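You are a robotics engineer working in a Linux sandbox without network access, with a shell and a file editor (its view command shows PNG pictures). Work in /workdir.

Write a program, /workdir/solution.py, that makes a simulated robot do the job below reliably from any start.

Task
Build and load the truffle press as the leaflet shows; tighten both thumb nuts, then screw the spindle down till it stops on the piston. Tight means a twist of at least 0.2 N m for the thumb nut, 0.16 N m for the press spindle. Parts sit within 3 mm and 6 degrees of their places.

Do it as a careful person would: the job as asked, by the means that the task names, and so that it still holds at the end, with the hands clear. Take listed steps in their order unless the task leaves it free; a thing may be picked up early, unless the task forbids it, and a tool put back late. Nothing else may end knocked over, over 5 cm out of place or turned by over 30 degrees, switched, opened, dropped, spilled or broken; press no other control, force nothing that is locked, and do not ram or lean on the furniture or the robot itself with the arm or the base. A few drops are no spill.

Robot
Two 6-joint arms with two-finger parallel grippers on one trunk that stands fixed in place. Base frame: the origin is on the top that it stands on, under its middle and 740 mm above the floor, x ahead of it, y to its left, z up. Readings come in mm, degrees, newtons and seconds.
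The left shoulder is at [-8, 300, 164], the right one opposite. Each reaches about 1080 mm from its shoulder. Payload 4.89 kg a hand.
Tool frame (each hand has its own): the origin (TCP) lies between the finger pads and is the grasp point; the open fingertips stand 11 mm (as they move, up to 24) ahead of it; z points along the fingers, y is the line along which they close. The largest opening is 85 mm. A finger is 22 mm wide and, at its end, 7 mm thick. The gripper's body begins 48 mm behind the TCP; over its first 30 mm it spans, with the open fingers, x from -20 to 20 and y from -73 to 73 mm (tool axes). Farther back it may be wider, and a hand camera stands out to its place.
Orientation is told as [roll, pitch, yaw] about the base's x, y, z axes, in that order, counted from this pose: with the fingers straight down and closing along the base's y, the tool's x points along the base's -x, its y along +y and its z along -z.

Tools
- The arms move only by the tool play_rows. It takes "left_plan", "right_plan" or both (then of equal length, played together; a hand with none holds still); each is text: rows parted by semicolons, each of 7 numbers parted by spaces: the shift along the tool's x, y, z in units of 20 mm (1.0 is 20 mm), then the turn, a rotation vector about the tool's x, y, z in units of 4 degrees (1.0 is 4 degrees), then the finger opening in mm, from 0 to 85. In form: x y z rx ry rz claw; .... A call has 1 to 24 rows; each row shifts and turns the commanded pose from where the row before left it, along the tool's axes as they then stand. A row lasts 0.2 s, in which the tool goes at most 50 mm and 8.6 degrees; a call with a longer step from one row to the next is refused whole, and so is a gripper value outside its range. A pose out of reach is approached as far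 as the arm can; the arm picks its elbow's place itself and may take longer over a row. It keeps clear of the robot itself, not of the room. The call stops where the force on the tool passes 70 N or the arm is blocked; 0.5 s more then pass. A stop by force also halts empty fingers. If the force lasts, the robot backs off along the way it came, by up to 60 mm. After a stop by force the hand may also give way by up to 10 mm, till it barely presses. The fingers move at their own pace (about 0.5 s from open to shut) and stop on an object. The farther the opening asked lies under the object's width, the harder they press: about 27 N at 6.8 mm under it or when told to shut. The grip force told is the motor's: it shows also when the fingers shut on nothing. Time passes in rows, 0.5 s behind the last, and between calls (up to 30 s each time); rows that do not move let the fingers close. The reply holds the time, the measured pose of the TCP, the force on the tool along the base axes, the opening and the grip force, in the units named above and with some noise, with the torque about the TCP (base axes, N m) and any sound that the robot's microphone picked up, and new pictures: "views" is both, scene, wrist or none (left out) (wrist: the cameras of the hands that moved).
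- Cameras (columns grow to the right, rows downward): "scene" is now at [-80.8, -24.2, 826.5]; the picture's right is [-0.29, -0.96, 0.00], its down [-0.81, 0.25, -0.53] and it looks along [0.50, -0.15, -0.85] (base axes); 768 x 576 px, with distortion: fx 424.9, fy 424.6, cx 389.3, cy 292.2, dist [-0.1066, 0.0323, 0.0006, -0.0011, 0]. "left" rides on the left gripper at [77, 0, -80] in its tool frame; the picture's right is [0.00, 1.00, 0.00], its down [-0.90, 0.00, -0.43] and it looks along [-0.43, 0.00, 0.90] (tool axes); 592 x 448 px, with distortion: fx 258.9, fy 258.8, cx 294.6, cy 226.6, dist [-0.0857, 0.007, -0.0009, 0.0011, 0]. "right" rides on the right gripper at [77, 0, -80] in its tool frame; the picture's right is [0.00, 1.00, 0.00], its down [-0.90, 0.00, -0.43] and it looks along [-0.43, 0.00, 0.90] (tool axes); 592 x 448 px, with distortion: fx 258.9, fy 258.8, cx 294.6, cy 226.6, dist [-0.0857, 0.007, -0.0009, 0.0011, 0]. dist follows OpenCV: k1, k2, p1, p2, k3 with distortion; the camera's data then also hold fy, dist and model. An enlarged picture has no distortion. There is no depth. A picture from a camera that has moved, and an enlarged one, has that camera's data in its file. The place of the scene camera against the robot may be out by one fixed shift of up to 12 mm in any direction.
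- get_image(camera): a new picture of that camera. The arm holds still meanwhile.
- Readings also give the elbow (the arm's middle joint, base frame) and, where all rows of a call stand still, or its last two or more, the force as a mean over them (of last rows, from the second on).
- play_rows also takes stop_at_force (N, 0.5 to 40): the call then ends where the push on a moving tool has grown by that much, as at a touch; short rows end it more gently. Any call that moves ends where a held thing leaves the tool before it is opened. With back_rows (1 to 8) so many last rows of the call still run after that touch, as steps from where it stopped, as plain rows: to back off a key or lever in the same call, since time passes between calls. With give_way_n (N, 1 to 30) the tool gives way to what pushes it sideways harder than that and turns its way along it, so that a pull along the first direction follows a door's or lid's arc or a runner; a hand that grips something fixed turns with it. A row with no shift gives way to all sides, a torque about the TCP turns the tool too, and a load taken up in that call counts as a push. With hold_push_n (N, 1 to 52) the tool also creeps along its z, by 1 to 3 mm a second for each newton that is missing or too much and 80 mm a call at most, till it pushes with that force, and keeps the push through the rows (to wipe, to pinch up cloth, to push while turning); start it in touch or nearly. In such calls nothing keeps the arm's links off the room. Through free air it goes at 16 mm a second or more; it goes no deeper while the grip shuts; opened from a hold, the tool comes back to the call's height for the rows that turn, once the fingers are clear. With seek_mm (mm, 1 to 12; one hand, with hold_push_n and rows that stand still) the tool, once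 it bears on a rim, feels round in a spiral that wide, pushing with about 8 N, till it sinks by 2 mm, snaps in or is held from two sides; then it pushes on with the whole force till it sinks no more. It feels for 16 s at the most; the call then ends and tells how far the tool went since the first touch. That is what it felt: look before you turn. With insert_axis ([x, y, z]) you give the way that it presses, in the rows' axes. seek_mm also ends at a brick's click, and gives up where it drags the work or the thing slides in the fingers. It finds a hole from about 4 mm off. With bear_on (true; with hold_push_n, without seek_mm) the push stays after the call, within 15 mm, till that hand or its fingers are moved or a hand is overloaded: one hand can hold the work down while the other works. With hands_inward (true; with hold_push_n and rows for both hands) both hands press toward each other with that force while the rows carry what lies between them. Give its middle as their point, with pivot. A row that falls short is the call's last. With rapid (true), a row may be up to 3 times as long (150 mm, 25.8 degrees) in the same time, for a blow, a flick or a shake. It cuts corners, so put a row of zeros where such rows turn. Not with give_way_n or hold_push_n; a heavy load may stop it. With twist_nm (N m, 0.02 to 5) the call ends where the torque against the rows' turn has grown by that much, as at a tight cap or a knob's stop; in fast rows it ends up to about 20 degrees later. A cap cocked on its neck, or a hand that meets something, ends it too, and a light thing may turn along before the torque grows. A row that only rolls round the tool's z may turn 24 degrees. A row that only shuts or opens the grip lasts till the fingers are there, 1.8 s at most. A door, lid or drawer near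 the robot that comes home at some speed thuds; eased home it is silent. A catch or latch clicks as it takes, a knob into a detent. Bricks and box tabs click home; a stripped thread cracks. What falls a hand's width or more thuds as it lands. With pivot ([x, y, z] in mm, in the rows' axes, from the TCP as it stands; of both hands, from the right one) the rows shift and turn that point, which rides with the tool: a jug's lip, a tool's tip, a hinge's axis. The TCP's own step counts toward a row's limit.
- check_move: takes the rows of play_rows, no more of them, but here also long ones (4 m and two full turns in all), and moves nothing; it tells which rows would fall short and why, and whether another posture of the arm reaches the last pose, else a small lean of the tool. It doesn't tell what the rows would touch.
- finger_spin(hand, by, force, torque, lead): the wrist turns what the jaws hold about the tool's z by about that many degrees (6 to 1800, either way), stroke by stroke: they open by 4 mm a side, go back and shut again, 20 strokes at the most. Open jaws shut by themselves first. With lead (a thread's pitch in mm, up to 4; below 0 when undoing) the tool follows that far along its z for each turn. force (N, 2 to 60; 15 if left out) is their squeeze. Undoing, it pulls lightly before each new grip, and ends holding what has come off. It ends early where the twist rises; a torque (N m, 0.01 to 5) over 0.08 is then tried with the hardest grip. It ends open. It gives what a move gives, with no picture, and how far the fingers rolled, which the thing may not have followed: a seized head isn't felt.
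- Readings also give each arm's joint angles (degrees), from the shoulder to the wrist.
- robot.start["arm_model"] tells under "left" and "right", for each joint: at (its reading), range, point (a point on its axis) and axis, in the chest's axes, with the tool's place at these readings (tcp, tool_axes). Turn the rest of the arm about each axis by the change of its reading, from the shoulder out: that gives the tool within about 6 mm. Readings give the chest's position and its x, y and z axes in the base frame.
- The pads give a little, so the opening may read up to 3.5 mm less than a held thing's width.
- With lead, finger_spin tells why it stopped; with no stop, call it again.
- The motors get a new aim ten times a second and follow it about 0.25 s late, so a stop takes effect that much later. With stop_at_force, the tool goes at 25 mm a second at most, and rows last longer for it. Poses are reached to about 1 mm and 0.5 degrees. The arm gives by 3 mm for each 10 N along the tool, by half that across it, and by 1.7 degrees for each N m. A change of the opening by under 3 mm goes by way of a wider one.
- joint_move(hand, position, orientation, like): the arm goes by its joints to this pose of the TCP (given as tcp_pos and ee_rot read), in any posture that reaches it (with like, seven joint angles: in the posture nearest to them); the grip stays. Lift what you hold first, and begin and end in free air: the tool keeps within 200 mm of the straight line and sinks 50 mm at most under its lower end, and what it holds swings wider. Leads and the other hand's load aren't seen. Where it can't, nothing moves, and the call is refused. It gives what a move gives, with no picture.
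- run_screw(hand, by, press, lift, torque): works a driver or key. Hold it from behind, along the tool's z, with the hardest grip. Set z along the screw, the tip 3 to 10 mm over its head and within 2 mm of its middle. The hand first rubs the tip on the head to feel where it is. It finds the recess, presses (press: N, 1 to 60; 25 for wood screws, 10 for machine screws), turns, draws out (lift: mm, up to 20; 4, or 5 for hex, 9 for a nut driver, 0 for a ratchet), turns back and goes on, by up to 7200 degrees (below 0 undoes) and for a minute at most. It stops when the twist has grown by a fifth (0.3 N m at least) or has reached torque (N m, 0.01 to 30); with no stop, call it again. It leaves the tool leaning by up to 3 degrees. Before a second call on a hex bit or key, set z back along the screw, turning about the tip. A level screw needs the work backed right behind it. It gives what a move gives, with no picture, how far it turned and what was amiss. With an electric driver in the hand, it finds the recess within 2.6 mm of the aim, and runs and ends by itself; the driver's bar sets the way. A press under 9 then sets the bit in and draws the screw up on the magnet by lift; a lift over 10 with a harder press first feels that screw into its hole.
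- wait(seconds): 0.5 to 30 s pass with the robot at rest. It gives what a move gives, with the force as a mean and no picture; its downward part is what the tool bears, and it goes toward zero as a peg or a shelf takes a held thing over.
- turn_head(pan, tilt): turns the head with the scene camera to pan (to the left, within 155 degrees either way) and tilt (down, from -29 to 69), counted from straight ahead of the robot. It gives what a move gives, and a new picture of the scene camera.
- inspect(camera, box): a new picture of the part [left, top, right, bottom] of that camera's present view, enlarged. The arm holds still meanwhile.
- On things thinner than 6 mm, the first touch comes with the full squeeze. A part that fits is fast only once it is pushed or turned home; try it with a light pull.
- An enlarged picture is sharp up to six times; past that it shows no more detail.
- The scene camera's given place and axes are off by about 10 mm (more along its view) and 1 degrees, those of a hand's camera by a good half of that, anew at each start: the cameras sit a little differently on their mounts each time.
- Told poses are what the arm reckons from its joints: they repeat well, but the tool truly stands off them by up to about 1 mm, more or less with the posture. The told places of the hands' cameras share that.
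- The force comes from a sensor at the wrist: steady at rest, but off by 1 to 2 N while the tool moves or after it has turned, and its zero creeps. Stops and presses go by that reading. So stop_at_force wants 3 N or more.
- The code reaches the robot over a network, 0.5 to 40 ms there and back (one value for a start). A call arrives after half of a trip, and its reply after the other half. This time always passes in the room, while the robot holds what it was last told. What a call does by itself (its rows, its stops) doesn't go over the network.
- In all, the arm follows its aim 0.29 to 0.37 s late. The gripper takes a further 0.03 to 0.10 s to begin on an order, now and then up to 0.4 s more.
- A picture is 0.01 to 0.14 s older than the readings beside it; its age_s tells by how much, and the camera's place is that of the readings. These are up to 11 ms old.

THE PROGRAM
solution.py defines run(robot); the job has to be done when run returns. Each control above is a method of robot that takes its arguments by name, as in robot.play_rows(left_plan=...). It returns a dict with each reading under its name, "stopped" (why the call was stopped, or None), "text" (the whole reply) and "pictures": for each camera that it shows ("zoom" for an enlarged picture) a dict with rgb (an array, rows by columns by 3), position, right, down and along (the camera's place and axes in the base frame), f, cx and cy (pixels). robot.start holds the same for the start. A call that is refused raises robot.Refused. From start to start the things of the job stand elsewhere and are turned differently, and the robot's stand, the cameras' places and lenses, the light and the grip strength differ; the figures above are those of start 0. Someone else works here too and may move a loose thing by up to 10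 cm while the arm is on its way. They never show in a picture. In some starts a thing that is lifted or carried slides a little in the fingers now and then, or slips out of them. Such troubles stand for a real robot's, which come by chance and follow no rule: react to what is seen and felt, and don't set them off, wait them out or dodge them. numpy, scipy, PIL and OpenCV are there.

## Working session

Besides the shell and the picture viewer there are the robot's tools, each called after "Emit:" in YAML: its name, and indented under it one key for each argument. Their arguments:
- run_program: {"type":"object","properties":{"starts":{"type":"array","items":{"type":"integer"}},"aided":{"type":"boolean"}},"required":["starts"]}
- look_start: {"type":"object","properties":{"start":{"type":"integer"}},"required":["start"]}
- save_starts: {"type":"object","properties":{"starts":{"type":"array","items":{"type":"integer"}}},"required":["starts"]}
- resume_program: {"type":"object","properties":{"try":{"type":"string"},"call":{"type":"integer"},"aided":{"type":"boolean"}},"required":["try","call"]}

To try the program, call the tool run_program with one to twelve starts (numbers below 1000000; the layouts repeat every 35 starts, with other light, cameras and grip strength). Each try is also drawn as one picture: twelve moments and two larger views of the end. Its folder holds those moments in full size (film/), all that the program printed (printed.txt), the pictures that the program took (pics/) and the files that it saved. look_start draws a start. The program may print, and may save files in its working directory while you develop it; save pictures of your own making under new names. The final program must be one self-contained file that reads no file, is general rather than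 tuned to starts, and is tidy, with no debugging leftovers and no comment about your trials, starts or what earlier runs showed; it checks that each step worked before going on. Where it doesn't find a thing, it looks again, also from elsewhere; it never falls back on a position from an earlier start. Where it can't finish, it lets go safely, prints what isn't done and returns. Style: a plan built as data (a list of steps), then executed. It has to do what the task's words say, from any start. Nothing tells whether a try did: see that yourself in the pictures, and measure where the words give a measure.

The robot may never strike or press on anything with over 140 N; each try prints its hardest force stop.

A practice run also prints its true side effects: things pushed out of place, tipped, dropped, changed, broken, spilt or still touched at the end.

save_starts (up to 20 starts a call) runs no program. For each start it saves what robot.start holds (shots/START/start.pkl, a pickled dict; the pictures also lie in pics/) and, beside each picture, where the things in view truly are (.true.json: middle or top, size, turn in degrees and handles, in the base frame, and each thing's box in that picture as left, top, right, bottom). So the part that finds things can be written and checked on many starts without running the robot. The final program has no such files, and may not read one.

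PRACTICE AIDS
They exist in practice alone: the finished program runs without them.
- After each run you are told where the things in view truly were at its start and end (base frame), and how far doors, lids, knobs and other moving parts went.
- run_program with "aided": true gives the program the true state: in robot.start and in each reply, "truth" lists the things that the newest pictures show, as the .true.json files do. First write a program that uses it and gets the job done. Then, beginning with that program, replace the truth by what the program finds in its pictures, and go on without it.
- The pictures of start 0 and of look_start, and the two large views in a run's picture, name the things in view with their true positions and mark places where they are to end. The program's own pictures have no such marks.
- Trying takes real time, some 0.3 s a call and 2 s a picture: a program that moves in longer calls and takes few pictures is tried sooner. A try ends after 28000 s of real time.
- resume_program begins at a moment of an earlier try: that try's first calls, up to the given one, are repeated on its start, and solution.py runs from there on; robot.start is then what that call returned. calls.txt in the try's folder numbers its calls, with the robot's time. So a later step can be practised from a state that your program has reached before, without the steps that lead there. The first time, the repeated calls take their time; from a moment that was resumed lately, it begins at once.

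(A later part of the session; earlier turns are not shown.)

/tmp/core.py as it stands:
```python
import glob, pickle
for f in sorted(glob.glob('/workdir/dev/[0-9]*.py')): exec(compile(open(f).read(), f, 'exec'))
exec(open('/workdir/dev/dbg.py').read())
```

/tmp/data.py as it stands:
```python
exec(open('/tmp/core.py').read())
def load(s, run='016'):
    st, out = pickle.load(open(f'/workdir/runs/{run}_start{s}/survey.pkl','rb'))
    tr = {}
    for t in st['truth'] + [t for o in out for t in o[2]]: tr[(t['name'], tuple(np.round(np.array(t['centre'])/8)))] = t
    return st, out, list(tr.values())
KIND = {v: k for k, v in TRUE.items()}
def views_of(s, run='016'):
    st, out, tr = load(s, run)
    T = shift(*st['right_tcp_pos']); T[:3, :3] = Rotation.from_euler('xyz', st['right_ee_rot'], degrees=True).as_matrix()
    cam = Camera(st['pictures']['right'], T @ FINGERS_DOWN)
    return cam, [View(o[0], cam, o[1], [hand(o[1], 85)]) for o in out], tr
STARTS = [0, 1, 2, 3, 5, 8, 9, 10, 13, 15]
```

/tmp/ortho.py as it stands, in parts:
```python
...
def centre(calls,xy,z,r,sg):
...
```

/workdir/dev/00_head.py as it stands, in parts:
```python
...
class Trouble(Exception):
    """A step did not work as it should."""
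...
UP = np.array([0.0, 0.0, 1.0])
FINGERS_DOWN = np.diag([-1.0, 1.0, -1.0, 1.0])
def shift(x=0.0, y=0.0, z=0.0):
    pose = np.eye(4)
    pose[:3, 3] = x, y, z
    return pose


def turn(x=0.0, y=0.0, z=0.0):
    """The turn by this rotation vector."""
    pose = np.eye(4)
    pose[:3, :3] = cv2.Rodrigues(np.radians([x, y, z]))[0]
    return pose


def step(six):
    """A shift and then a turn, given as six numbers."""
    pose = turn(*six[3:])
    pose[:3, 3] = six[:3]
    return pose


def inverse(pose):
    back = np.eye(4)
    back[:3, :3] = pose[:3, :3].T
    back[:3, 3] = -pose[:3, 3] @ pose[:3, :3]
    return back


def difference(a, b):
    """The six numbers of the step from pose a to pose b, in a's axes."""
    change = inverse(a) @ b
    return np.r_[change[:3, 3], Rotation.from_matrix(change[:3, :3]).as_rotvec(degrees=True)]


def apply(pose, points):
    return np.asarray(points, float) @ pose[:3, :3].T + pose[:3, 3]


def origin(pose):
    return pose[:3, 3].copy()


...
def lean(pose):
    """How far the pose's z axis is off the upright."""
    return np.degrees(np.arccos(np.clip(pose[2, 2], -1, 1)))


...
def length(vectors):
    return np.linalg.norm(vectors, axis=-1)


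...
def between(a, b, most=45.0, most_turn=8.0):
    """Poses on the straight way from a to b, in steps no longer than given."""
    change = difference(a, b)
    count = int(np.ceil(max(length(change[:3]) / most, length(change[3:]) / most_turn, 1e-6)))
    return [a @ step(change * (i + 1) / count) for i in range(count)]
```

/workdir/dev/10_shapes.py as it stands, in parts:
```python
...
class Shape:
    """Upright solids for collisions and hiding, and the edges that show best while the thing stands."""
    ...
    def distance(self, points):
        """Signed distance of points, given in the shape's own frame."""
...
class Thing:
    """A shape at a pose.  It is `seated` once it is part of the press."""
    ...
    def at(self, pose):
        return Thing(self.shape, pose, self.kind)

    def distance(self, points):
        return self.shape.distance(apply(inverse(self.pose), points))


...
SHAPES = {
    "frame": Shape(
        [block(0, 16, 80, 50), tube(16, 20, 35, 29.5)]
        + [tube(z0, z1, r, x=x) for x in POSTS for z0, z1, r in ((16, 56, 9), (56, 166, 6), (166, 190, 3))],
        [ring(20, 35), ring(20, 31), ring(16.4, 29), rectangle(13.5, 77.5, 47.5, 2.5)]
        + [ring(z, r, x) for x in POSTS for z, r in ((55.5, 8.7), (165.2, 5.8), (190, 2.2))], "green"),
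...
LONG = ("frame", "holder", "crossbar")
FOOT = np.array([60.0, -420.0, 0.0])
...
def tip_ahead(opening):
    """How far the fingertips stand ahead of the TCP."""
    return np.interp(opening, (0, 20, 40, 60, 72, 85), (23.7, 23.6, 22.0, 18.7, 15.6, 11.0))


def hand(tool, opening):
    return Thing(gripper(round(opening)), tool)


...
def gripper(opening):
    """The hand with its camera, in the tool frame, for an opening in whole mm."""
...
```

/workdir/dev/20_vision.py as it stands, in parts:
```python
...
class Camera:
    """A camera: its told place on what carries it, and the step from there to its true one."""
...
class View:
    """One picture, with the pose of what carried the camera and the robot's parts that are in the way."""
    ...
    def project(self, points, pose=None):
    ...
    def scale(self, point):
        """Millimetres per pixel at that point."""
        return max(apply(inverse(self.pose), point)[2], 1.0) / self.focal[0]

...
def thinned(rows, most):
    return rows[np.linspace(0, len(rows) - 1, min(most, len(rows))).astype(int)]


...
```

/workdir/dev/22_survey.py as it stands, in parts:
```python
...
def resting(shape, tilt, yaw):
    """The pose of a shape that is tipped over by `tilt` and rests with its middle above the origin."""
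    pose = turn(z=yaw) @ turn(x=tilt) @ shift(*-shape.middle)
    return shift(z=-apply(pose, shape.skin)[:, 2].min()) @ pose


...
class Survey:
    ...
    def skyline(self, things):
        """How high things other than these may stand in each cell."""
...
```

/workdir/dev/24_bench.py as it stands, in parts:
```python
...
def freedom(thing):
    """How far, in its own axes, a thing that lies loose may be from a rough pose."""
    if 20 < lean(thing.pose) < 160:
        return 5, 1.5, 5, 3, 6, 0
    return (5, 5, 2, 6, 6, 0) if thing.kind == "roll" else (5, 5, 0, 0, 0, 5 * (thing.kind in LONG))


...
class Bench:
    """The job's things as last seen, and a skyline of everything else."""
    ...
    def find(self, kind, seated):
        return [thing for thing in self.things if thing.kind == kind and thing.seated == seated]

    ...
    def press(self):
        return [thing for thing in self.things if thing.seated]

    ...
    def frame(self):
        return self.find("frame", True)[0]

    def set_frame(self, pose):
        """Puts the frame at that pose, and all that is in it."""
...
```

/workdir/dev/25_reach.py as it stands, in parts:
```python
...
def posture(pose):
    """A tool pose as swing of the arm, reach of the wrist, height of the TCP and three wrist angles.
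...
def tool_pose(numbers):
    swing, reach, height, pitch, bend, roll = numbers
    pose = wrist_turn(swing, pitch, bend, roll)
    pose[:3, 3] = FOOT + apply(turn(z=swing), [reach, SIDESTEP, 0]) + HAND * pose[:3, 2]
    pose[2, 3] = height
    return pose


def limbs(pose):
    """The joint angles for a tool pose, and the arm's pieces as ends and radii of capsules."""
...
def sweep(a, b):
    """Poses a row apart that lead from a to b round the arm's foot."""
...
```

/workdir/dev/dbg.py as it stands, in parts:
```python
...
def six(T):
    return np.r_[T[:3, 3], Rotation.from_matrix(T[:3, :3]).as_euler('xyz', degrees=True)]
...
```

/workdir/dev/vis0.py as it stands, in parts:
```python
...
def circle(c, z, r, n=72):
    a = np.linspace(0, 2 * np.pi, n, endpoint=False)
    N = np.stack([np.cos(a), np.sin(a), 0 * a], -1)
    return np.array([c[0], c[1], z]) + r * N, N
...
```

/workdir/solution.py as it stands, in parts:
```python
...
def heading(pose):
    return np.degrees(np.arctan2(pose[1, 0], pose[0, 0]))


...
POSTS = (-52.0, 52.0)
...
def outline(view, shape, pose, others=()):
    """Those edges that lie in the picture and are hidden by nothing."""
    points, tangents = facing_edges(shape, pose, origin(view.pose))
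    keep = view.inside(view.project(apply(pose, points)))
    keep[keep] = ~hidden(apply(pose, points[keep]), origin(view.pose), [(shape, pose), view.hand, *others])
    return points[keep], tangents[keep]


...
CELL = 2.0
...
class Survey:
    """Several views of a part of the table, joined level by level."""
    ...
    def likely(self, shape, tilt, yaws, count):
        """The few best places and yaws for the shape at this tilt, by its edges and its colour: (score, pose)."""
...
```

```bash
cd /workdir; cat > dev/26_plan.py <<'E'
# ---------------------------------------------------------------- choosing grasps and ways

LIMB_RADII = np.array([75.0, 64.0, 58.0, 48.0, 46.0, 46.0, 46.0])
HEAD_POLE = np.array([[0.0, 0.0, 0.0], [-60.0, 0.0, 820.0]])

# How each part is held to be put in: its width there, and the height of the fingertips over its foot.
GRIPS = {"cup": (56, 11), "holder": (62, 4), "die": (33, 10.5), "barrel": (50, 58), "roll": (38, 47),
         "piston": (22, 14), "crossbar": (30, 2.5), "nut": (27.6, 4), "spindle": (47.4, 78)}

Hold = namedtuple("Hold", "width held cost")
Grasp = namedtuple("Grasp", "cost hold tool opening")


def off_line(points, ends):
    """The least distance of the points from the line between two ends."""
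    way = ends[1] - ends[0]
    return length(points - ends[0] - np.clip((points - ends[0]) @ way / (way @ way), 0, 1)[:, None] * way).min()


def strain(tool):
    """0 for a pose that the arm takes with ease, more near its limits, infinite past them."""
    (swing, rise, fold, wrist, bend, roll), ends = limbs(tool)
    skin, outer = apply(tool, gripper(60).skin[::5]), np.linspace(ends[2:, 0], ends[2:, 1], 12).reshape(-1, 3)
    angles = [158 - fold, (fold - 12) / 3, 160 - abs(swing), rise + 80, wrist + 55, 68 - abs(bend - 90), 171 - abs(roll)]
    gaps = [off_line(skin, ends[0]) - 90, off_line(skin, ends[1]) - 84, off_line(skin, ends[2]) - 80,
            off_line(skin, ends[3]) - 48, off_line(skin, HEAD_POLE) - 60, off_line(outer, HEAD_POLE) - 110]
    margins = np.r_[angles, np.divide(gaps, 4)]
    return np.maximum(6 - margins, 0).sum() / 2 if margins.min() > 0 else np.inf


def clearance(points, radii, things):
    """The least gap, counted up to 30 mm, between balls round the points and the things."""
    least, radii = 30.0, np.broadcast_to(radii, len(points))
    for thing in things:
        near = length(points - thing.middle) < thing.shape.radius + radii + least
        if near.any():
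            least = min(least, (thing.distance(points[near]) - radii[near]).min())
    return least


def room(tool, points, things):
    """The least gap of the arm, and of these points that ride on the tool, to the things and to the table."""
    ends = limbs(tool)[1]
    middles, radii = np.linspace(ends[1:, 0], ends[1:, 1], 16).reshape(-1, 3), np.tile(LIMB_RADII[1:], 16)
    behind = apply(tool, points[points[:, 2] < -25])
    return min(clearance(apply(tool, points), 0.0, things), clearance(middles, radii, things),
               (middles[:, 2] - radii).min() - 10, behind[:, 2].min() - 3)


def risk(bench, points):
    """How much of these points lies where something unknown may stand."""
    under = (bench.skyline(points) > points[:, 2] + 1) & (length(points[:, :2] - FOOT[:2]) > 140)
    return np.clip(points[under, 2] / 60, 0.5, 3).sum() / 15


def pose_cost(bench, tool, opening, thing):
    """How awkward it is to have the hand there, at this thing."""
    cost = strain(tool)
    if cost < np.inf:
        skin = gripper(round(opening)).skin
        gap = room(tool, skin, bench.but(thing))
        cost += np.inf if gap < 0.5 else 24 / gap + risk(bench, apply(tool, skin))
    return cost


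def fits_round(thing, tool, width):
    """Whether the fingers can shut to this width with nothing else of the hand touching the thing."""
    return clearance(hand(tool, width + 2).skin, 0.0, [thing]) > 0


def upright_holds(kind):
    width, tip = GRIPS[kind]
    return [(0.0, Hold(width, inverse(shift(z=tip + tip_ahead(width)) @ FINGERS_DOWN), 0.0))]


@lru_cache(maxsize=None)
def leaning_holds(kind, tilt):
    """Ways to grip across a round stretch of a thing that rests at this tilt: (place of that axis, hold)."""
    shape, holds = SHAPES[kind], []
    tubes = shape.solids[shape.solids[:, 4] > 0]
    stretches = tubes[tubes[:, 4] == 6] if kind == "frame" else tubes[(tubes[:, 0] == 0) & (tubes[:, 4] > 10)]
    for x, _, _, _, radius, _, low, high in stretches:
        core = Thing(Shape(tubes[tubes[:, 0] == x] - [x, 0, 0, 0, 0, 0, 0, 0]), resting(shape, tilt, 0))
        for slant, side in itertools.product(range(-70, 71, 10), (90, -90) if tilt % 180 else (90,)):
            hold = best_hold(core, 2 * radius, low, high, turn(x=slant) @ turn(z=side) @ FINGERS_DOWN)
            if hold:
                holds.append((x, hold._replace(cost=hold.cost + abs(slant) / 12)))
    return holds


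def best_hold(thing, width, low, high, attitude):
    """Places the pads, at this attitude of the tool, over as much of the stretch from low to high as they can."""
    tip = tip_ahead(width)
    axis = apply(thing.pose, np.arange(low + 0.5, high)[:, None] * UP)
    places = axis.mean(0) + np.mgrid[-50:51:2, 0:1, -70:41:2].reshape(3, -1).T @ attitude[:3, :3].T
    lowest = min(hand(attitude, opening).skin[:, 2].min() for opening in (width, min(width + 22, 85)))
    places = places[places[:, 2] + lowest > 2]
    local = (axis - places[:, None]) @ attitude[:3, :3]
    touch = ((np.abs(local[..., 0]) < 9.5) & (np.abs(local[..., 2] - tip + 18.5) < 17)).sum(1)
    costs = 15 / np.clip(touch, 1e-3, 24) + length(local - [0, 0, tip - 12]).min(1) / 10 + length(local.mean(1)) / 100
    for i in np.argsort(costs)[:150]:
        tool = shift(*places[i]) @ attitude
        if touch[i] >= 3 and fits_round(thing, tool, width):
            return Hold(width, inverse(tool) @ thing.pose, costs[i])
    return None


def standing(thing):
    return lean(thing.pose) < 20


def grasps(bench, thing, holds):
    """These holds from every side that the thing allows, the best first."""
    found, on_its_side = [], 20 < lean(thing.pose) < 160
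    for (x, hold), spin in itertools.product(holds, [0] if on_its_side else range(0, 360, 10)):
        tool = thing.pose @ shift(x) @ turn(z=spin) @ inverse(hold.held)
        if thing.kind in LONG:
            hold = hold._replace(held=inverse(tool) @ thing.pose)
            if not fits_round(thing, tool, hold.width):
                continue
        for play, extra in ((22, 0), (11, 3)):
            opening = min(hold.width + play, 85)
            cost = pose_cost(bench, tool, opening, thing)
            if cost < np.inf:
                found.append(Grasp(hold.cost + cost + extra, hold, tool, opening))
            if cost < 5 or strain(tool) == np.inf:
                break
    return sorted(found, key=lambda grasp: grasp.cost)


def release_opening(hold):
    return min(hold.width + 10, 85)


def ranked_goals(bench, thing, hold, goals):
    """Of the goals (cost, pose of the thing), those that can be reached with this hold, the best first."""
    costs = [(cost + pose_cost(bench, pose @ inverse(hold.held), release_opening(hold), thing), pose)
             for cost, pose in goals]
    return sorted((entry for entry in costs if entry[0] < np.inf), key=lambda entry: entry[0])


def carries(bench, thing, holds, goals_for):
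    """Pairs of a grasp and a goal for the thing, the best first."""
    ranked, pairs = {}, []
    for grasp in grasps(bench, thing, holds):
        if len(pairs) > 30:
            break
        key = grasp.hold.held.tobytes()
        if key not in ranked:
            ranked[key] = ranked_goals(bench, thing, grasp.hold, goals_for(grasp.hold))
        pairs += [(grasp.cost + cost, grasp, goal) for cost, goal in ranked[key][:1]]
    return [pair[1:] for pair in sorted(pairs, key=lambda pair: pair[0])]


def free_spot(bench, thing):
    """A place on the open table, well within reach and not far from the thing."""
    points = np.stack([*np.indices(CELLS) * CELL + CORNER[:, None, None], np.full(CELLS, 8.0)], -1)[::5, ::5]
    gaps = CELL * cv2.distanceTransform(np.uint8(bench.heights < 15), cv2.DIST_L2, 5)[::5, ::5]
    for other in bench.but(thing):
        gaps = np.minimum(gaps, other.distance(points) - other.shape.height / 6)
    far = length(points - FOOT)
    merit = np.minimum(gaps - thing.shape.skin[:, 0].max(), 55) - length(points - thing.middle) / 25
    merit -= np.maximum(np.abs(far - 440) - 120, 0)
    return points[np.unravel_index(merit.argmax(), merit.shape)] * [1, 1, 0]


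def table_goals(thing, hold, spot):
    """Poses for the thing at that spot: upright, or nearer to upright than it lies now."""
    goals = []
    for tilt in (0, 20, 35, 50, 65, 90):
        for side in () if tilt > max(lean(thing.pose) - 60, 0) else (1, -1) if tilt else (1,):
            pose = turn(*side * tilt * hold.held[1, :3]) @ shift(*-thing.shape.middle)
            pose = shift(z=-apply(pose, thing.shape.skin)[:, 2].min()) @ pose
            goals += [(tilt / 3, shift(*spot) @ turn(z=yaw) @ pose) for yaw in range(0, 360, 20)]
    return goals


def raised(pose, height):
    return shift(z=max(height - pose[2, 3], 0)) @ pose


def ways(bench, start, goal, points, things):
    """Clear ways (up, across, down) from start to goal for these points on the tool, the lowest first."""
    def clear(tool):
        placed = apply(tool, points)
        return (strain(tool) < np.inf and placed[:, 2].min() > 12 and risk(bench, placed - 10 * UP) < 0.3
                and clearance(placed, 0.0, things) > 12 and room(tool, points[:9], things) > 5)
    for height in np.arange(max(start[2, 3], goal[2, 3]), 520, 20):
        first, last = raised(start, height), raised(goal, height)
        if clear(last):
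            swing, _, _, _, _, roll = (posture(first) + posture(last)) / 2
            detour = tool_pose([swing, 400, height, 0, 90, roll])
            for across in (sweep(first, last), sweep(first, detour) + sweep(detour, last)):
                if all(map(clear, across)):
                    yield first, across


E
cat > dev/30_arm.py <<'E'
# ---------------------------------------------------------------- moving

class Arm:
    """One arm: keeps count of its commanded pose and of its latest readings."""

    def __init__(self, robot, side):
        self.robot, self.side = robot, side
        self.read(robot.start)
        self.aim, self.claw = self.pose, min(self.opening, 85)
        self.lens = robot.start["pictures"][side]
        self.camera = Camera(self.lens, self.pose)

    def read(self, reply):
        attitude = np.eye(4)
        attitude[:3, :3] = Rotation.from_euler("xyz", reply[self.side + "_ee_rot"], degrees=True).as_matrix()
        self.pose = shift(*reply[self.side + "_tcp_pos"]) @ attitude @ FINGERS_DOWN
        self.opening = max(reply[self.side + "_opening"], 0.0)
        return reply

    def rows(self, poses):
        changes = [difference(a, b) / [20, 20, 20, 4, 4, 4] for a, b in zip([self.aim] + poses, poses)]
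        return {self.side + "_plan": "; ".join(" ".join(f"{value:.5f}" for value in (*change, self.claw))
                                               for change in changes)}

    def reaches(self, poses):
        poses = list(thinned(np.array(poses), 24))
        return "fall short" not in self.robot.check_move(**self.rows(poses))["text"]

    def play(self, poses, **options):
        """Runs through the poses, a row each; tells why it was stopped, if it was."""
        for first in range(0, len(poses), 24):
            part = poses[first:first + 24]
            reply = self.read(self.robot.play_rows(**self.rows(part), **options))
            stopped = reply["stopped"] or ("out of reach" if "out of reach" in reply["text"] else None)
            self.aim = self.pose if stopped or {"hold_push_n", "twist_nm"} & set(options) else part[-1]
            if stopped and "left the tool" in stopped:
                raise Trouble("what the hand held has slipped out")
            if stopped:
                return stopped
        return None

    def follow(self, poses, rest=3):
        """Goes through free air and comes to rest."""
        stopped = self.play(poses + poses[-1:] * rest)
        if stopped:
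            raise Trouble(f"the {self.side} arm was stopped: {stopped}")
        self.aim = self.aim @ step(0.3 * difference(self.aim, self.pose) * (rest >= 3))

    def move(self, goal, most=45.0, rest=3):
        self.follow(between(self.aim, goal, most), rest)

    def feel(self, goal, most, force):
        """Goes slowly to the goal, or till it touches."""
        return self.play(between(self.aim, goal, most) + [goal], stop_at_force=force)

    def settle(self, goal):
        """Takes up what the joints' friction leaves of a move; it comes from above each time."""
        for _ in range(3):
            if length(origin(self.pose)[:2] - origin(goal)[:2]) < 0.45 and length(difference(self.pose, goal)[3:]) < 0.4:
                break
            self.aim = self.pose
            self.play([shift(z=4) @ goal, shift(z=2) @ goal, goal, goal])

    def grip(self, opening):
        self.claw = opening
        self.play([self.aim] * 2)

    def view(self, picture, load=()):
        return View(picture, self.camera, self.pose, [hand(self.pose, min(self.opening, 85)), *load])

    def look(self):
        return self.view(self.robot.get_image(camera=self.side)["pictures"][self.side])

    def zoom(self, points, margin):
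        """An enlarged picture of the part of the view that holds these points, with a margin in mm."""
        whole = self.view(self.lens)
        pixels = np.clip(whole.project(points), 0, whole.size)
        low, high = pixels.min(0), pixels.max(0)
        half = whole.size * np.clip(((high - low + 2 * margin / whole.scale(points.mean(0))) / whole.size).max(), 1 / 6, 1) / 2
        middle = np.clip((low + high) / 2, half, whole.size - half)
        box = [int(round(value)) for value in (*(middle - half), *(middle + half))]
        return self.view(self.robot.inspect(camera=self.side, box=box)["pictures"]["zoom"])


E
cat > /tmp/t16.py <<'E'
exec(open('/tmp/data.py').read())
cv2.setNumThreads(1)
import sys
def bench_of(s):
    L, H = pickle.load(open(f'/tmp/bench{s}.pkl','rb')); B = Bench(); B.heights = H
    for k, T, seated in L: t = Thing(SHAPES[k], T, k); t.seated = seated; B.things.append(t)
    return B
Z = dict(cup=16, holder=56, die=64.5, barrel=64, roll=98, piston=134, crossbar=166, nut=185, spindle=178)
for s in STARTS[int(sys.argv[1])::2]:
    B = bench_of(s); o = ''; t0 = time.time()
    if s == 1:
        t = B.frame; spot = free_spot(B, t); c = carries(B, t, leaning_holds('frame', 0), lambda h: table_goals(t, h, spot))
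        o += f'frame spot {spot} ' + (f'{c[0][0].cost:.0f} {six(c[0][0].tool)}' if c else 'NONE'); B.set_frame(c[0][1] if c else shift(*spot))
    for k, x in [(k, 0) for k in list(Z)[:7]] + [('nut', -52), ('nut', 52), ('spindle', 0)]:
        t = B.find(k, False)[0]; seat = B.frame.pose @ shift(x, 0, Z[k])
        goals = [(0, seat @ turn(z=a)) for a in range(0, 360, 180 if k in LONG else 10)]
        for i in range(2):
            c = carries(B, t, upright_holds(k) if k != 'spindle' else leaning_holds(k, 77), lambda h: goals)
            if c: break
            spot = free_spot(B, t); c2 = carries(B, t, leaning_holds(k, 0), lambda h: table_goals(t, h, spot))
            if not c2: break
            g = c2[0][0]; o += f"[r{length(t.middle - FOOT):.0f} lean{180 - lean(g.tool):.0f} c{g.cost:.0f} ->{spot[:2].astype(int)}]"; t.pose = c2[0][1]
        if c:
            g, goal = c[0]; o += f"{k[:3]} {g.cost:.0f}+{pose_cost(B, goal @ inverse(g.hold.held), release_opening(g.hold), t):.0f}" + (f" lean{180 - lean(g.tool):.0f}/{180 - lean(goal @ inverse(g.hold.held)):.0f}" if k == 'spindle' else ', ')
        else: o += f'{k} NONE, '
        t.pose = seat @ shift(z={'die': -4.5, 'roll': -22, 'nut': -5}.get(k, 0)); t.seated = True
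    print(s, '%.0fs' % (time.time() - t0), o)
E
python3 /tmp/t16.py 0 > /tmp/o0 2>&1 & python3 /tmp/t16.py 1 > /tmp/o1 2>&1; wait; cat /tmp/o0 /tmp/o1
```

```text
0 5s cup 2+8, hol 1+3, [r208 lean20 c5 ->[ 200 -130]]die 1+12, bar 1+1, rol 1+10, pis 1+5, [r168 lean30 c6 ->[ 190 -120]]cro 1+2, nut 19+2, nut 7+2, spi 3+1 lean9/87
2 5s [r210 lean20 c3 ->[ 180 -120]]cup 1+8, hol 1+3, die 1+12, bar 1+1, rol 1+10, pis 6+5, cro 4+2, nut 11+2, [r153 lean40 c6 ->[ 260 -170]]nut 1+2, spi 28+1 lean18/97
5 7s [r230 lean20 c3 ->[190  20]]cup 1+8, hol 1+3, die 1+12, bar 1+1, rol 1+10, pis 1+5, [r327 lean60 c20 ->[ 260 -170]]cro 1+2, [r223 lean20 c4 ->[ 300 -200]]nut 1+2, [r159 lean30 c5 ->[ 300 -200]]nut 1+2, spi 13+1 lean17/97
9 4s cup 2+8, hol 1+3, die 1+12, bar 1+1, rol 1+10, pis 1+5, [r158 lean40 c7 ->[190 -90]]cro 1+2, nut 8+2, [r206 lean20 c5 ->[ 200 -130]]nut 1+2, spi 4+1 lean8/87
13 7s cup 1+8, hol 1+3, die 4+12, bar 1+1, rol 3+10, [r230 lean20 c5 ->[ 260 -140]]pis 1+5, [r205 lean20 c5 ->[ 180 -120]]cro 1+2, nut 1+2, [r106 lean40 c14 ->[ 240 -150]]nut 1+2, spi 104+1 lean0/77
1 34s frame spot [110. 140.   0.] 5 [ 212.95 -479.69  151.43 -180.    -40.   -143.99][r381 lean0 c2 ->[ 410 -260]][r385 lean0 c2 ->[ 410 -260]]cup NONE, [r413 lean0 c2 ->[ 360 -120]][r424 lean0 c2 ->[ 360 -120]]holder NONE, [r436 lean0 c3 ->[210 -20]][r427 lean0 c3 ->[210 -20]]die NONE, [r280 lean0 c2 ->[ 320 -230]][r324 lean0 c2 ->[ 320 -230]]barrel NONE, [r676 lean1 c2 ->[400 -60]][r496 lean0 c2 ->[400 -60]]roll NONE, [r318 lean0 c3 ->[ 390 -320]][r345 lean0 c3 ->[ 390 -320]]piston NONE, [r478 lean0 c3 ->[ 470 -230]][r452 lean0 c3 ->[ 470 -230]]crossbar NONE, [r255 lean10 c3 ->[ 370 -340]][r320 lean0 c2 ->[ 370 -340]]nut NONE, nut 1+2, spi 3+1 lean22/57
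3 10s cup 1+8, hol 1+3, [r207 lean20 c7 ->[ 400 -270]]die 1+12, bar 1+1, rol 1+10, [r227 lean20 c5 ->[ 290 -650]]pis 1+5, [r171 lean30 c7 ->[ 380 -310]]cro 1+2, [r195 lean20 c5 ->[ 370 -340]]nut 1+2, [r141 lean40 c6 ->[ 280 -660]]nut 1+2, spi 4+1 lean22/57
8 5s [r216 lean20 c3 ->[210 -30]]cup 1+8, hol 1+3, die 1+12, bar 1+1, rol 1+10, pis 3+5, cro 1+2, nut 1+2, [r174 lean30 c5 ->[ 240 -150]]nut 1+2, spi 41+1 lean10/67
10 4s cup 2+8, hol 2+3, die 1+12, bar 1+1, rol 4+10, pis 3+5, cro 1+2, [r179 lean30 c6 ->[ 330 -600]]nut 1+2, [r156 lean30 c5 ->[ 370 -340]]nut 1+2, spi 11+1 lean1/77
15 8s cup 3+8, hol 1+3, [r120 lean50 c9 ->[ 260 -170]]die 1+12, bar 1+1, rol 1+10, [r222 lean20 c5 ->[ 180 -120]]pis 1+5, cro 33+2, [r203 lean20 c5 ->[ 260 -170]]nut 1+2, [r128 lean40 c6 ->[ 290 -190]]nut 1+2, spi 75+1 lean32/107
```

```bash
cd /workdir; python3 - <<'E'
p='/workdir/dev/26_plan.py'
s=open(p).read()
s=s.replace("cost += np.inf if gap < 0.5 else 24 / gap + risk(bench, apply(tool, skin))","cost += np.inf if gap < 0.5 else (8 / gap) ** 2 + 6 * np.log1p(risk(bench, apply(tool, skin)) / 3)")
s=s.replace("tubes[(tubes[:, 0] == 0) & (tubes[:, 4] > 10)]","tubes[tubes[:, 4] > 10]")
s=s.replace("hold._replace(cost=hold.cost + abs(slant) / 12)","hold._replace(cost=hold.cost + abs(slant) / 12 + abs(x) / 8)")
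s=s.replace('''    far = length(points - FOOT)
    merit = np.minimum(gaps - thing.shape.skin[:, 0].max(), 55) - length(points - thing.middle) / 25
    merit -= np.maximum(np.abs(far - 440) - 120, 0)
''','''    merit = np.minimum(gaps - length(thing.shape.skin[:, :2]).max(), 55) - length(points - thing.middle) / 25
    merit -= np.maximum(np.abs(length(points - FOOT) - 440) - 120, 0) + np.maximum(230 - length(points), 0)
''')
s=s.replace('''def carries(bench, thing, holds, goals_for):
    """Pairs of a grasp and a goal for the thing, the best first."""''','''def carries(bench, thing, holds, goals_for):
    """Grasps from which the thing can be brought to one of the goals, the best first."""''')
s=s.replace('''        pairs += [(grasp.cost + cost, grasp, goal) for cost, goal in ranked[key][:1]]
    return [pair[1:] for pair in sorted(pairs, key=lambda pair: pair[0])]''','''        pairs += [(grasp.cost + cost, grasp) for cost, _ in ranked[key][:1]]
    return [grasp for _, grasp in sorted(pairs, key=lambda pair: pair[0])]''')
open(p,'w').write(s)
E
cat > dev/40_job.py <<'E'
# ---------------------------------------------------------------- the work

# Places for looking over the table, as swing of the arm, reach of the wrist and roll of the hand.
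LOOKOUTS = ((-88, 205, -70), (-50, 400, -80), (-38, 390, -170), (-30, 190, -120), (-7, 375, -170),
            (2, 230, 0), (20, 280, 110), (34, 520, 170), (31, 475, 60), (50, 355, 40))
LOOKOUT_HEIGHT = 330.0
OVER_PRESS = 207.0


def say(*words):
    print(*words)


class Worker:
    """The right arm, what it knows of the table, and what it holds."""

    def __init__(self, robot):
        self.robot, self.arm, self.bench = robot, Arm(robot, "right"), Bench()
        self.load = self.hold = None

    # -------- getting about

    def carried(self):
        """The load where the hand has it now."""
        return self.load.at(self.arm.pose @ self.hold.held)

    def way_to(self, goal):
        """A clear way to that tool pose, as rows, or None."""
        points = gripper(round(max(self.arm.claw, self.arm.opening))).skin
        if self.load:
            points = np.vstack([points, apply(self.hold.held, self.load.shape.skin)])
        for top, across in itertools.islice(ways(self.bench, self.arm.aim, goal, points, self.bench.but(self.load)), 6):
            rows = between(self.arm.aim, top, 35) + [top] + across + across[-1:] + between(across[-1], goal, 35)
            if self.arm.reaches(rows):
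                return rows
        return None

    def go(self, goal):
        rows = self.way_to(goal)
        if not rows:
            raise Trouble("there is no clear way")
        self.arm.follow(rows)

    def withdraw(self, by):
        self.arm.move(shift(z=by) @ self.arm.aim, 12)

    # -------- looking

    def get_ready(self):
        """Takes the left arm out of the way, and sees roughly where the frame is before the right one swings."""
        left = Arm(self.robot, "left")
        left.move(raised(left.aim, 340), rest=1)
        left.move(shift(380, 400, 340) @ FINGERS_DOWN, rest=0)
        picture = self.robot.get_image(camera="scene")["pictures"]["scene"]
        survey = Survey([View(picture, Camera(picture, np.eye(4)), np.eye(4))])
        self.bench.set_frame(survey.likely("frame", 0, 1)[0][1].pose)

    def survey(self):
        """Looks over the whole table."""
        lookouts = [tool_pose([swing, reach, LOOKOUT_HEIGHT, 0, 90, roll]) for swing, reach, roll in LOOKOUTS]
        self.arm.claw, views = 85.0, []
        for lookout in lookouts[::1 if posture(self.arm.aim)[0] < 0 else -1]:
            rows = self.way_to(lookout)
            if rows:
                self.arm.follow(rows)
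                views.append(self.arm.look())
        if not views:
            raise Trouble("the table can't be seen")
        self.bench.take_in(views)

    def measure(self, thing, spans, spread, least, others, about=None):
        """The thing's pose from a close look."""
        found = locate(self.arm.zoom(thing.skin, max(spans[:3]) + 4), thing, spans, spread, others, about)
        if found.support < least:
            raise Trouble(f"the {thing.kind} is not where it should be")
        return found.pose

    def measure_load(self):
        """Sees how the load truly sits between the pads."""
        yaw = 5 * (self.load.kind in LONG)
        pose = self.measure(self.carried(), (6, 0, 8, 0, 12, yaw), (5, 2, 5, 2, 8, yaw), 0.25, [], self.arm.pose)
        self.hold = self.hold._replace(held=inverse(self.arm.pose) @ pose)

    def measure_seat(self, kind):
        """Sees where that part of the press truly is."""
        thing, yaw = self.bench.find(kind, True)[0], 3 * (kind in LONG)
        others = [other for other in self.bench.press if other is not thing] + ([self.carried()] if self.load else [])
        pose = self.measure(thing, (8, 8, 0, 0, 0, yaw), (8, 8, 0, 0, 0, yaw), 0.3, others)
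        self.bench.set_frame(pose @ inverse(thing.pose) @ self.bench.frame.pose)

    # -------- taking and putting down

    def take(self, thing, options):
        """Picks the thing up by the first of these grasps that the arm can get to; tells if there was one."""
        for grasp in options[:8]:
            self.arm.claw = grasp.opening
            rows = self.way_to(shift(z=75) @ grasp.tool)
            if rows and self.arm.reaches(rows + [shift(z=-4) @ grasp.tool]):
                break
        else:
            return False
        self.arm.follow(rows)
        spans = (8, 8, 0, 0, 0, 4 * (thing.kind in LONG)) if lean(thing.pose) % 180 < 20 else (6, 2, 10, 12, 5, 0)
        pose = self.measure(thing, spans, freedom(thing), 0.25, self.bench.but(thing))
        tool, thing.pose = pose @ inverse(thing.pose) @ grasp.tool, pose
        self.arm.move(shift(z=32) @ tool, 22, rest=0)
        self.arm.feel(tool, 4, 6)
        if self.arm.pose[2, 3] - tool[2, 3] > 3:
            raise Trouble(f"something is in the way of the fingers at the {thing.kind}")
        self.arm.grip(0)
        if abs(self.arm.opening - grasp.hold.width) > 4:
            raise Trouble(f"the fingers missed the {thing.kind}")
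        self.load, self.hold = thing, grasp.hold
        return True

    def bring(self, goals, height):
        """Takes the load to that height over the best of the goals (cost, pose); tells which it was."""
        for _, goal in ranked_goals(self.bench, self.load, self.hold, goals)[:8]:
            tool = goal @ inverse(self.hold.held)
            rows = self.way_to(shift(z=height) @ tool)
            if rows and self.arm.reaches(rows + [tool]):
                self.arm.follow(rows)
                return goal
        raise Trouble(f"there is no way to bring the {self.load.kind} there")

    def let_go(self):
        thing, pose = self.load, self.carried().pose
        self.load = None
        self.arm.grip(release_opening(self.hold))
        self.withdraw(45)
        return thing, pose

    def set_down(self):
        """Stands the load on a free spot of the table."""
        goal = self.bring(table_goals(self.load, self.hold, free_spot(self.bench, self.load)), 25)
        self.arm.feel(shift(z=-8) @ goal @ inverse(self.hold.held), 2.5, 4)
        thing, _ = self.let_go()
        thing.pose = goal
        if lean(goal) > 3:
            self.survey()

    def shift_aside(self, thing):
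        """Moves a thing to where it can be gripped from above, and stands it up if it lies."""
        spot, tilts = free_spot(self.bench, thing), KINDS[thing.kind][2] if thing.kind in KINDS else (0,)
        holds = leaning_holds(thing.kind, min(tilts, key=lambda tilt: abs(tilt - lean(thing.pose))))
        if not self.take(thing, carries(self.bench, thing, holds, lambda hold: table_goals(thing, hold, spot))):
            raise Trouble(f"the {thing.kind} can't be gripped where it is")
        self.set_down()

    def fetch(self, kind, goals):
        """Picks up such a part so that it can go to one of the goals."""
        for patience in (12, 40, np.inf, np.inf):
            loose = self.bench.find(kind, False)
            if not loose:
                raise Trouble(f"the {kind} is not to be seen")
            for thing in loose:
                holds = leaning_holds(kind, 77) if kind == "spindle" and lean(thing.pose) < 130 else []
                holds = upright_holds(kind) if standing(thing) else holds
                options = carries(self.bench, thing, holds, lambda hold: goals)
                if self.take(thing, [grasp for grasp in options if grasp.cost < patience or kind == "spindle"]):
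                    return
            self.shift_aside(loose[0])
        raise Trouble(f"the {kind} can't be gripped as it must be")

    # -------- building

    def seat_pose(self, seat, height):
        return self.bench.frame.pose @ shift(seat.x, 0, height)

    def insert(self, kind, seat):
        """Fetches a part, lines it up over its seat and lowers it in."""
        spins = range(0, 360, 180 if kind in LONG else 10)
        goals = [(0, self.seat_pose(seat, seat.release) @ turn(z=spin)) for spin in spins]
        self.fetch(kind, goals)
        goal = inverse(self.bench.frame.pose) @ self.bring(goals, OVER_PRESS - seat.release)
        for attempt in range(3):
            self.measure_load()
            self.measure_seat(seat.guide)
            part = self.bench.frame.pose @ goal
            if kind not in LONG:
                part = part @ turn(z=heading(inverse(part) @ self.carried().pose))
            tool = part @ inverse(self.hold.held)
            if self.feed(tool, seat):
                return
            self.arm.move(shift(z=OVER_PRESS - seat.release) @ tool, 12)
        raise Trouble(f"the {kind} does not go in")

    def feed(self, tool, seat):
        """Lowers the load to that tool pose, feeling round where it catches; tells whether it got there."""
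        entry = shift(z=seat.entry - seat.release + 4) @ tool
        self.arm.move(shift(z=6) @ entry, 25, rest=0)
        self.arm.move(entry, 3, rest=1)
        self.arm.settle(entry)
        beyond = 0 if seat.release > seat.z + 1 and self.load.kind in ("die", "roll") else 4
        for _ in range(3):
            self.arm.feel(shift(z=tool[2, 3] - beyond - self.arm.aim[2, 3]) @ self.arm.aim, 1.8, 8)
            if self.arm.pose[2, 3] - tool[2, 3] < 2:
                return True
            self.arm.play([self.arm.aim] * 2, hold_push_n=10, seek_mm=2.5, insert_axis=(-self.arm.aim[2, :3]).tolist())
        return False

    def confirm(self, thing, seat, height):
        """Checks that the part sits at that height of its seat, and counts it as part of the press."""
        goal = thing.at(self.seat_pose(seat, height))
        pose = self.measure(goal, (2, 2, 6, 0, 0, 0), (2, 2, 3, 2, 2, 2), 0.3, [other for other in self.bench.press if other is not thing])
        off = difference(goal.pose, pose)
        if length(off[:3]) > 2.6 or length(off[3:]) > 4:
            thing.pose = pose
            raise Trouble(f"the {thing.kind} does not sit right")
        thing.pose, thing.seated = goal.pose, True

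    def put_in(self, kind, seat):
        self.insert(kind, seat)
        thing, _ = self.let_go()
        self.confirm(thing, seat, seat.z)

    def screw_in(self, kind, seat, thread):
        self.insert(kind, seat)
        thing = self.load
        self.load = None
        self.tighten(thread)
        self.withdraw(45)
        self.confirm(thing, seat, seat.z)

    def tighten(self, thread):
        for _ in range(4):
            reply = self.arm.read(self.robot.finger_spin(hand="right", by=1500, force=15, torque=thread.torque, lead=thread.pitch))
            self.arm.aim, self.arm.claw = self.arm.pose, self.arm.opening
            if reply["stopped"]:
                break

    def place_frame(self):
        if length(self.bench.frame.middle[:2] - FOOT[:2]) < 285:
            self.shift_aside(self.bench.frame)
            self.survey()


E
cat > dev/90_run.py <<'E'
# ---------------------------------------------------------------- the plan

# Where a part goes: the part that guides it, its place along the line of the posts, and the heights of its
# foot where it enters, where the fingers' work of lowering ends, and where it sits in the end.
Seat = namedtuple("Seat", "guide x entry release z")
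Thread = namedtuple("Thread", "pitch torque")

PLAN = [
    ("frame within reach", Worker.place_frame),
    ("catch cup in the ring", Worker.put_in, "cup", Seat("frame", 0, 20, 16, 16)),
    ("die holder over the posts", Worker.put_in, "holder", Seat("frame", 0, 190, 56, 56)),
    ("die in its holder", Worker.put_in, "die", Seat("holder", 0, 74, 64.5, 60)),
    ("barrel on the die", Worker.put_in, "barrel", Seat("holder", 0, 76, 64, 64)),
    ("paste roll in the barrel", Worker.put_in, "roll", Seat("barrel", 0, 144, 99, 76)),
    ("piston on the roll", Worker.put_in, "piston", Seat("barrel", 0, 144, 134, 134)),
    ("crossbar on the posts", Worker.put_in, "crossbar", Seat("frame", 0, 190, 166, 166)),
    ("first thumb nut tight", Worker.screw_in, "nut", Seat("crossbar", POSTS[0], 190, 185.4, 180), Thread(0.8, 0.3)),
    ("second thumb nut tight", Worker.screw_in, "nut", Seat("crossbar", POSTS[1], 190, 185.4, 180), Thread(0.8, 0.3)),
]


def run(robot):
    worker = Worker(robot)
    worker.get_ready()
    worker.survey()
    for name, action, *details in PLAN:
        action(worker, *details)
        say("done:", name)
E
cat > dev/dbg.py <<'E'
# ---- development only
import pickle, time, os, traceback, base64, zlib
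np.set_printoptions(precision=2, suppress=True, linewidth=170)
LOG = []
def note(*words):
    LOG.append(' '.join(str(w) for w in words))
    with open('log.txt', 'a') as f: f.write(LOG[-1] + '\n')
class Logged:
    def __init__(s, robot, n=0):
        s._r = robot; s.start = robot.start; s.Refused = robot.Refused; s.n = n; s.truth = []; s.time = 0
    def __getattr__(s, name):
        def call(**kw):
            r = getattr(s._r, name)(**kw); s.n += 1; s.truth = r.get('truth') or s.truth
            if 'right_tcp_pos' in r:
                s.time = r['time']; s.last = r
                h = 'left' if 'left_plan' in kw else 'right'
                extra = [l for l in r['text'].split('\n') if not l.startswith(('left_', 'right_', 'time', 'chest', 'head', 'right joints', 'left joints'))]
                extra = ' | '.join(extra).replace('the force on the tool changed by as much as was asked', 'TOUCH')
                opts = {k: (np.round(v, 2).tolist() if isinstance(v, list) else v) for k, v in kw.items() if not k.endswith('_plan') and k != 'hand'}
                n = kw.get(h + '_plan', '').count(';') + 1
                note(f"  [{s.n}] {r['time']} {name[:6]}{n} {opts or ''} {r[h+'_tcp_pos']} {r[h+'_ee_rot']} F{r[h+'_contact_force']} M{r[h+'_moment']} o{r[h+'_opening']} g{r[h+'_grip_force']}".replace(', ', ' '), extra)
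            elif name == 'check_move' and 'short' in r['text']: note(f'  [{s.n}] check', r['text'][:150])
            return r
        return call
def draw(view, things, name=None):
    im = view.rgb.copy()
    for t in things:
        P, _ = outline(view, t)
        for u in view.project(apply(t.pose, P)):
            cv2.circle(im, tuple(int(round(c * 16)) for c in u), 12, (255, 0, 255), -1, cv2.LINE_AA, 4)
    if name: cv2.imwrite(name, im[..., ::-1])
    return im
def six(T):
    return np.r_[T[:3, 3], Rotation.from_matrix(T[:3, :3]).as_euler('xyz', degrees=True)]
TRUE = {'frame': 'press frame', 'cup': 'catch cup', 'holder': 'die holder', 'die': 'brass die', 'barrel': 'press barrel', 'roll': 'chilled paste roll', 'piston': 'press piston',
        'crossbar': 'press crossbar', 'nut': 'thumb nut', 'spindle': 'press spindle', 'stand': 'spindle holder'}
def true_pose(t, kind):
    T = shift(*t['centre']) @ turn(z=t['yaw'])
    if kind == 'spindle': T = T @ turn(x=t['tilt'])
    return T @ shift(*-SHAPES[kind].middle)
E
cat > dev/hooks.py <<'E'
# ---- development hooks: log every call and every fit, save the state after each step
ROBOT = [None]
def truth_of(thing):
    T = [t for t in ROBOT[0].truth if t['name'] == TRUE[thing.kind]]
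    if not T: return ''
    t = min(T, key=lambda t: length(thing.middle - t['centre']))
    return f"err {thing.middle - t['centre']} true tilt {t['tilt']} yaw {t['yaw']}"
_locate = locate
def locate(view, thing, spans, spread, others=(), about=None):
    f = _locate(view, thing, spans, spread, others, about); t = thing.at(f.pose)
    note(f"   FIT[{ROBOT[0].n}] {thing.kind}{' inhand' if about is not None else ''} s{f.support:.2f} d{difference(thing.pose, f.pose) if about is None else difference(about, f.pose @ inverse(thing.pose) @ about)} at {six(f.pose)}", truth_of(t))
    draw(view, [t], f'v{ROBOT[0].n:03d}_{thing.kind}.jpg')
    return f
_take_in = Bench.take_in
def take_in(self, views, *a):
    t0 = time.process_time()
    pickle.dump([({'rgb': v.rgb, 'f': v.focal[0], 'fy': v.focal[1], 'cx': v.centre[0], 'cy': v.centre[1], 'dist': v.distortion}, v.in_the_way[0].pose) for v in views] + [pack(WORKER[0])], open(f'survey{ROBOT[0].n:03d}.pkl', 'wb'))
    _take_in(self, views, *a)
    note(f'   SURVEY[{ROBOT[0].n}] {len(views)} views {time.process_time() - t0:.0f}s cam', views[0].camera.error, '; '.join(f"{t.kind} {np.round(t.middle).astype(int)}" + (f' t{lean(t.pose):.0f}' if lean(t.pose) > 2 else '') for t in self.things if not t.seated or t.kind == 'frame'))
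Bench.take_in = take_in
def pack(w):
    return dict(things=[(t.kind, t.pose, t.seated) for t in w.bench.things], heights=zlib.compress(w.bench.heights.tobytes()), error=w.arm.camera.error, mount=w.arm.camera.mount,
                calibrated=w.arm.camera.calibrated, aim=w.arm.aim, claw=w.arm.claw, n=ROBOT[0].n)
def unpack(w, st):
    w.bench.things = []
    for k, T, seated in st['things']: t = Thing(SHAPES[k], T, k); t.seated = seated; w.bench.things.append(t)
    w.bench.heights = np.frombuffer(zlib.decompress(st['heights']), np.float32).reshape(CELLS).copy()
    w.arm.camera.error, w.arm.camera.calibrated, w.arm.aim, w.arm.claw = st['error'], st['calibrated'], st['aim'], st['claw']
WORKER = [None]
_init = Worker.__init__
def init(self, robot):
    _init(self, robot); WORKER[0] = self
Worker.__init__ = init
def say(*words):
    note(f'== [{ROBOT[0].n}] t={ROBOT[0].time}', *words)
    if words[0] != 'done:': print(f'[{ROBOT[0].n}]', *words)
    pickle.dump(pack(WORKER[0]), open(f'state{ROBOT[0].n:03d}.pkl', 'wb'))
_run = run
def run(robot):
    ROBOT[0] = robot = Logged(robot)
    try: (work if 'work' in globals() else _run)(robot)
    except Exception:
        note(traceback.format_exc()); print(traceback.format_exc()[-400:])
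    print('cpu %.0f' % time.process_time(), 'steps', sum('done:' in l for l in LOG))
def resumed(robot):
    st = pickle.loads(base64.b64decode(STATE))
    robot.start = {**robot.start, 'pictures': robot.get_image(camera='right')['pictures']}; robot.n = st['n'] + 1
    w = Worker(robot); unpack(w, st)
    return w
E
cat > dev/x.sh <<'E'
#!/bin/bash
# development build: program + logging hooks + given files; STATE=path embeds a saved state for resume_program
cd /workdir; cat dev/[0-9]*.py dev/dbg.py dev/hooks.py "$@" > solution.py
[ -n "$STATE" ] && echo "STATE = '$(base64 -w0 $STATE)'" >> solution.py
python3 -m py_compile solution.py
E
dev/x.sh
```

```text
(no output)
```

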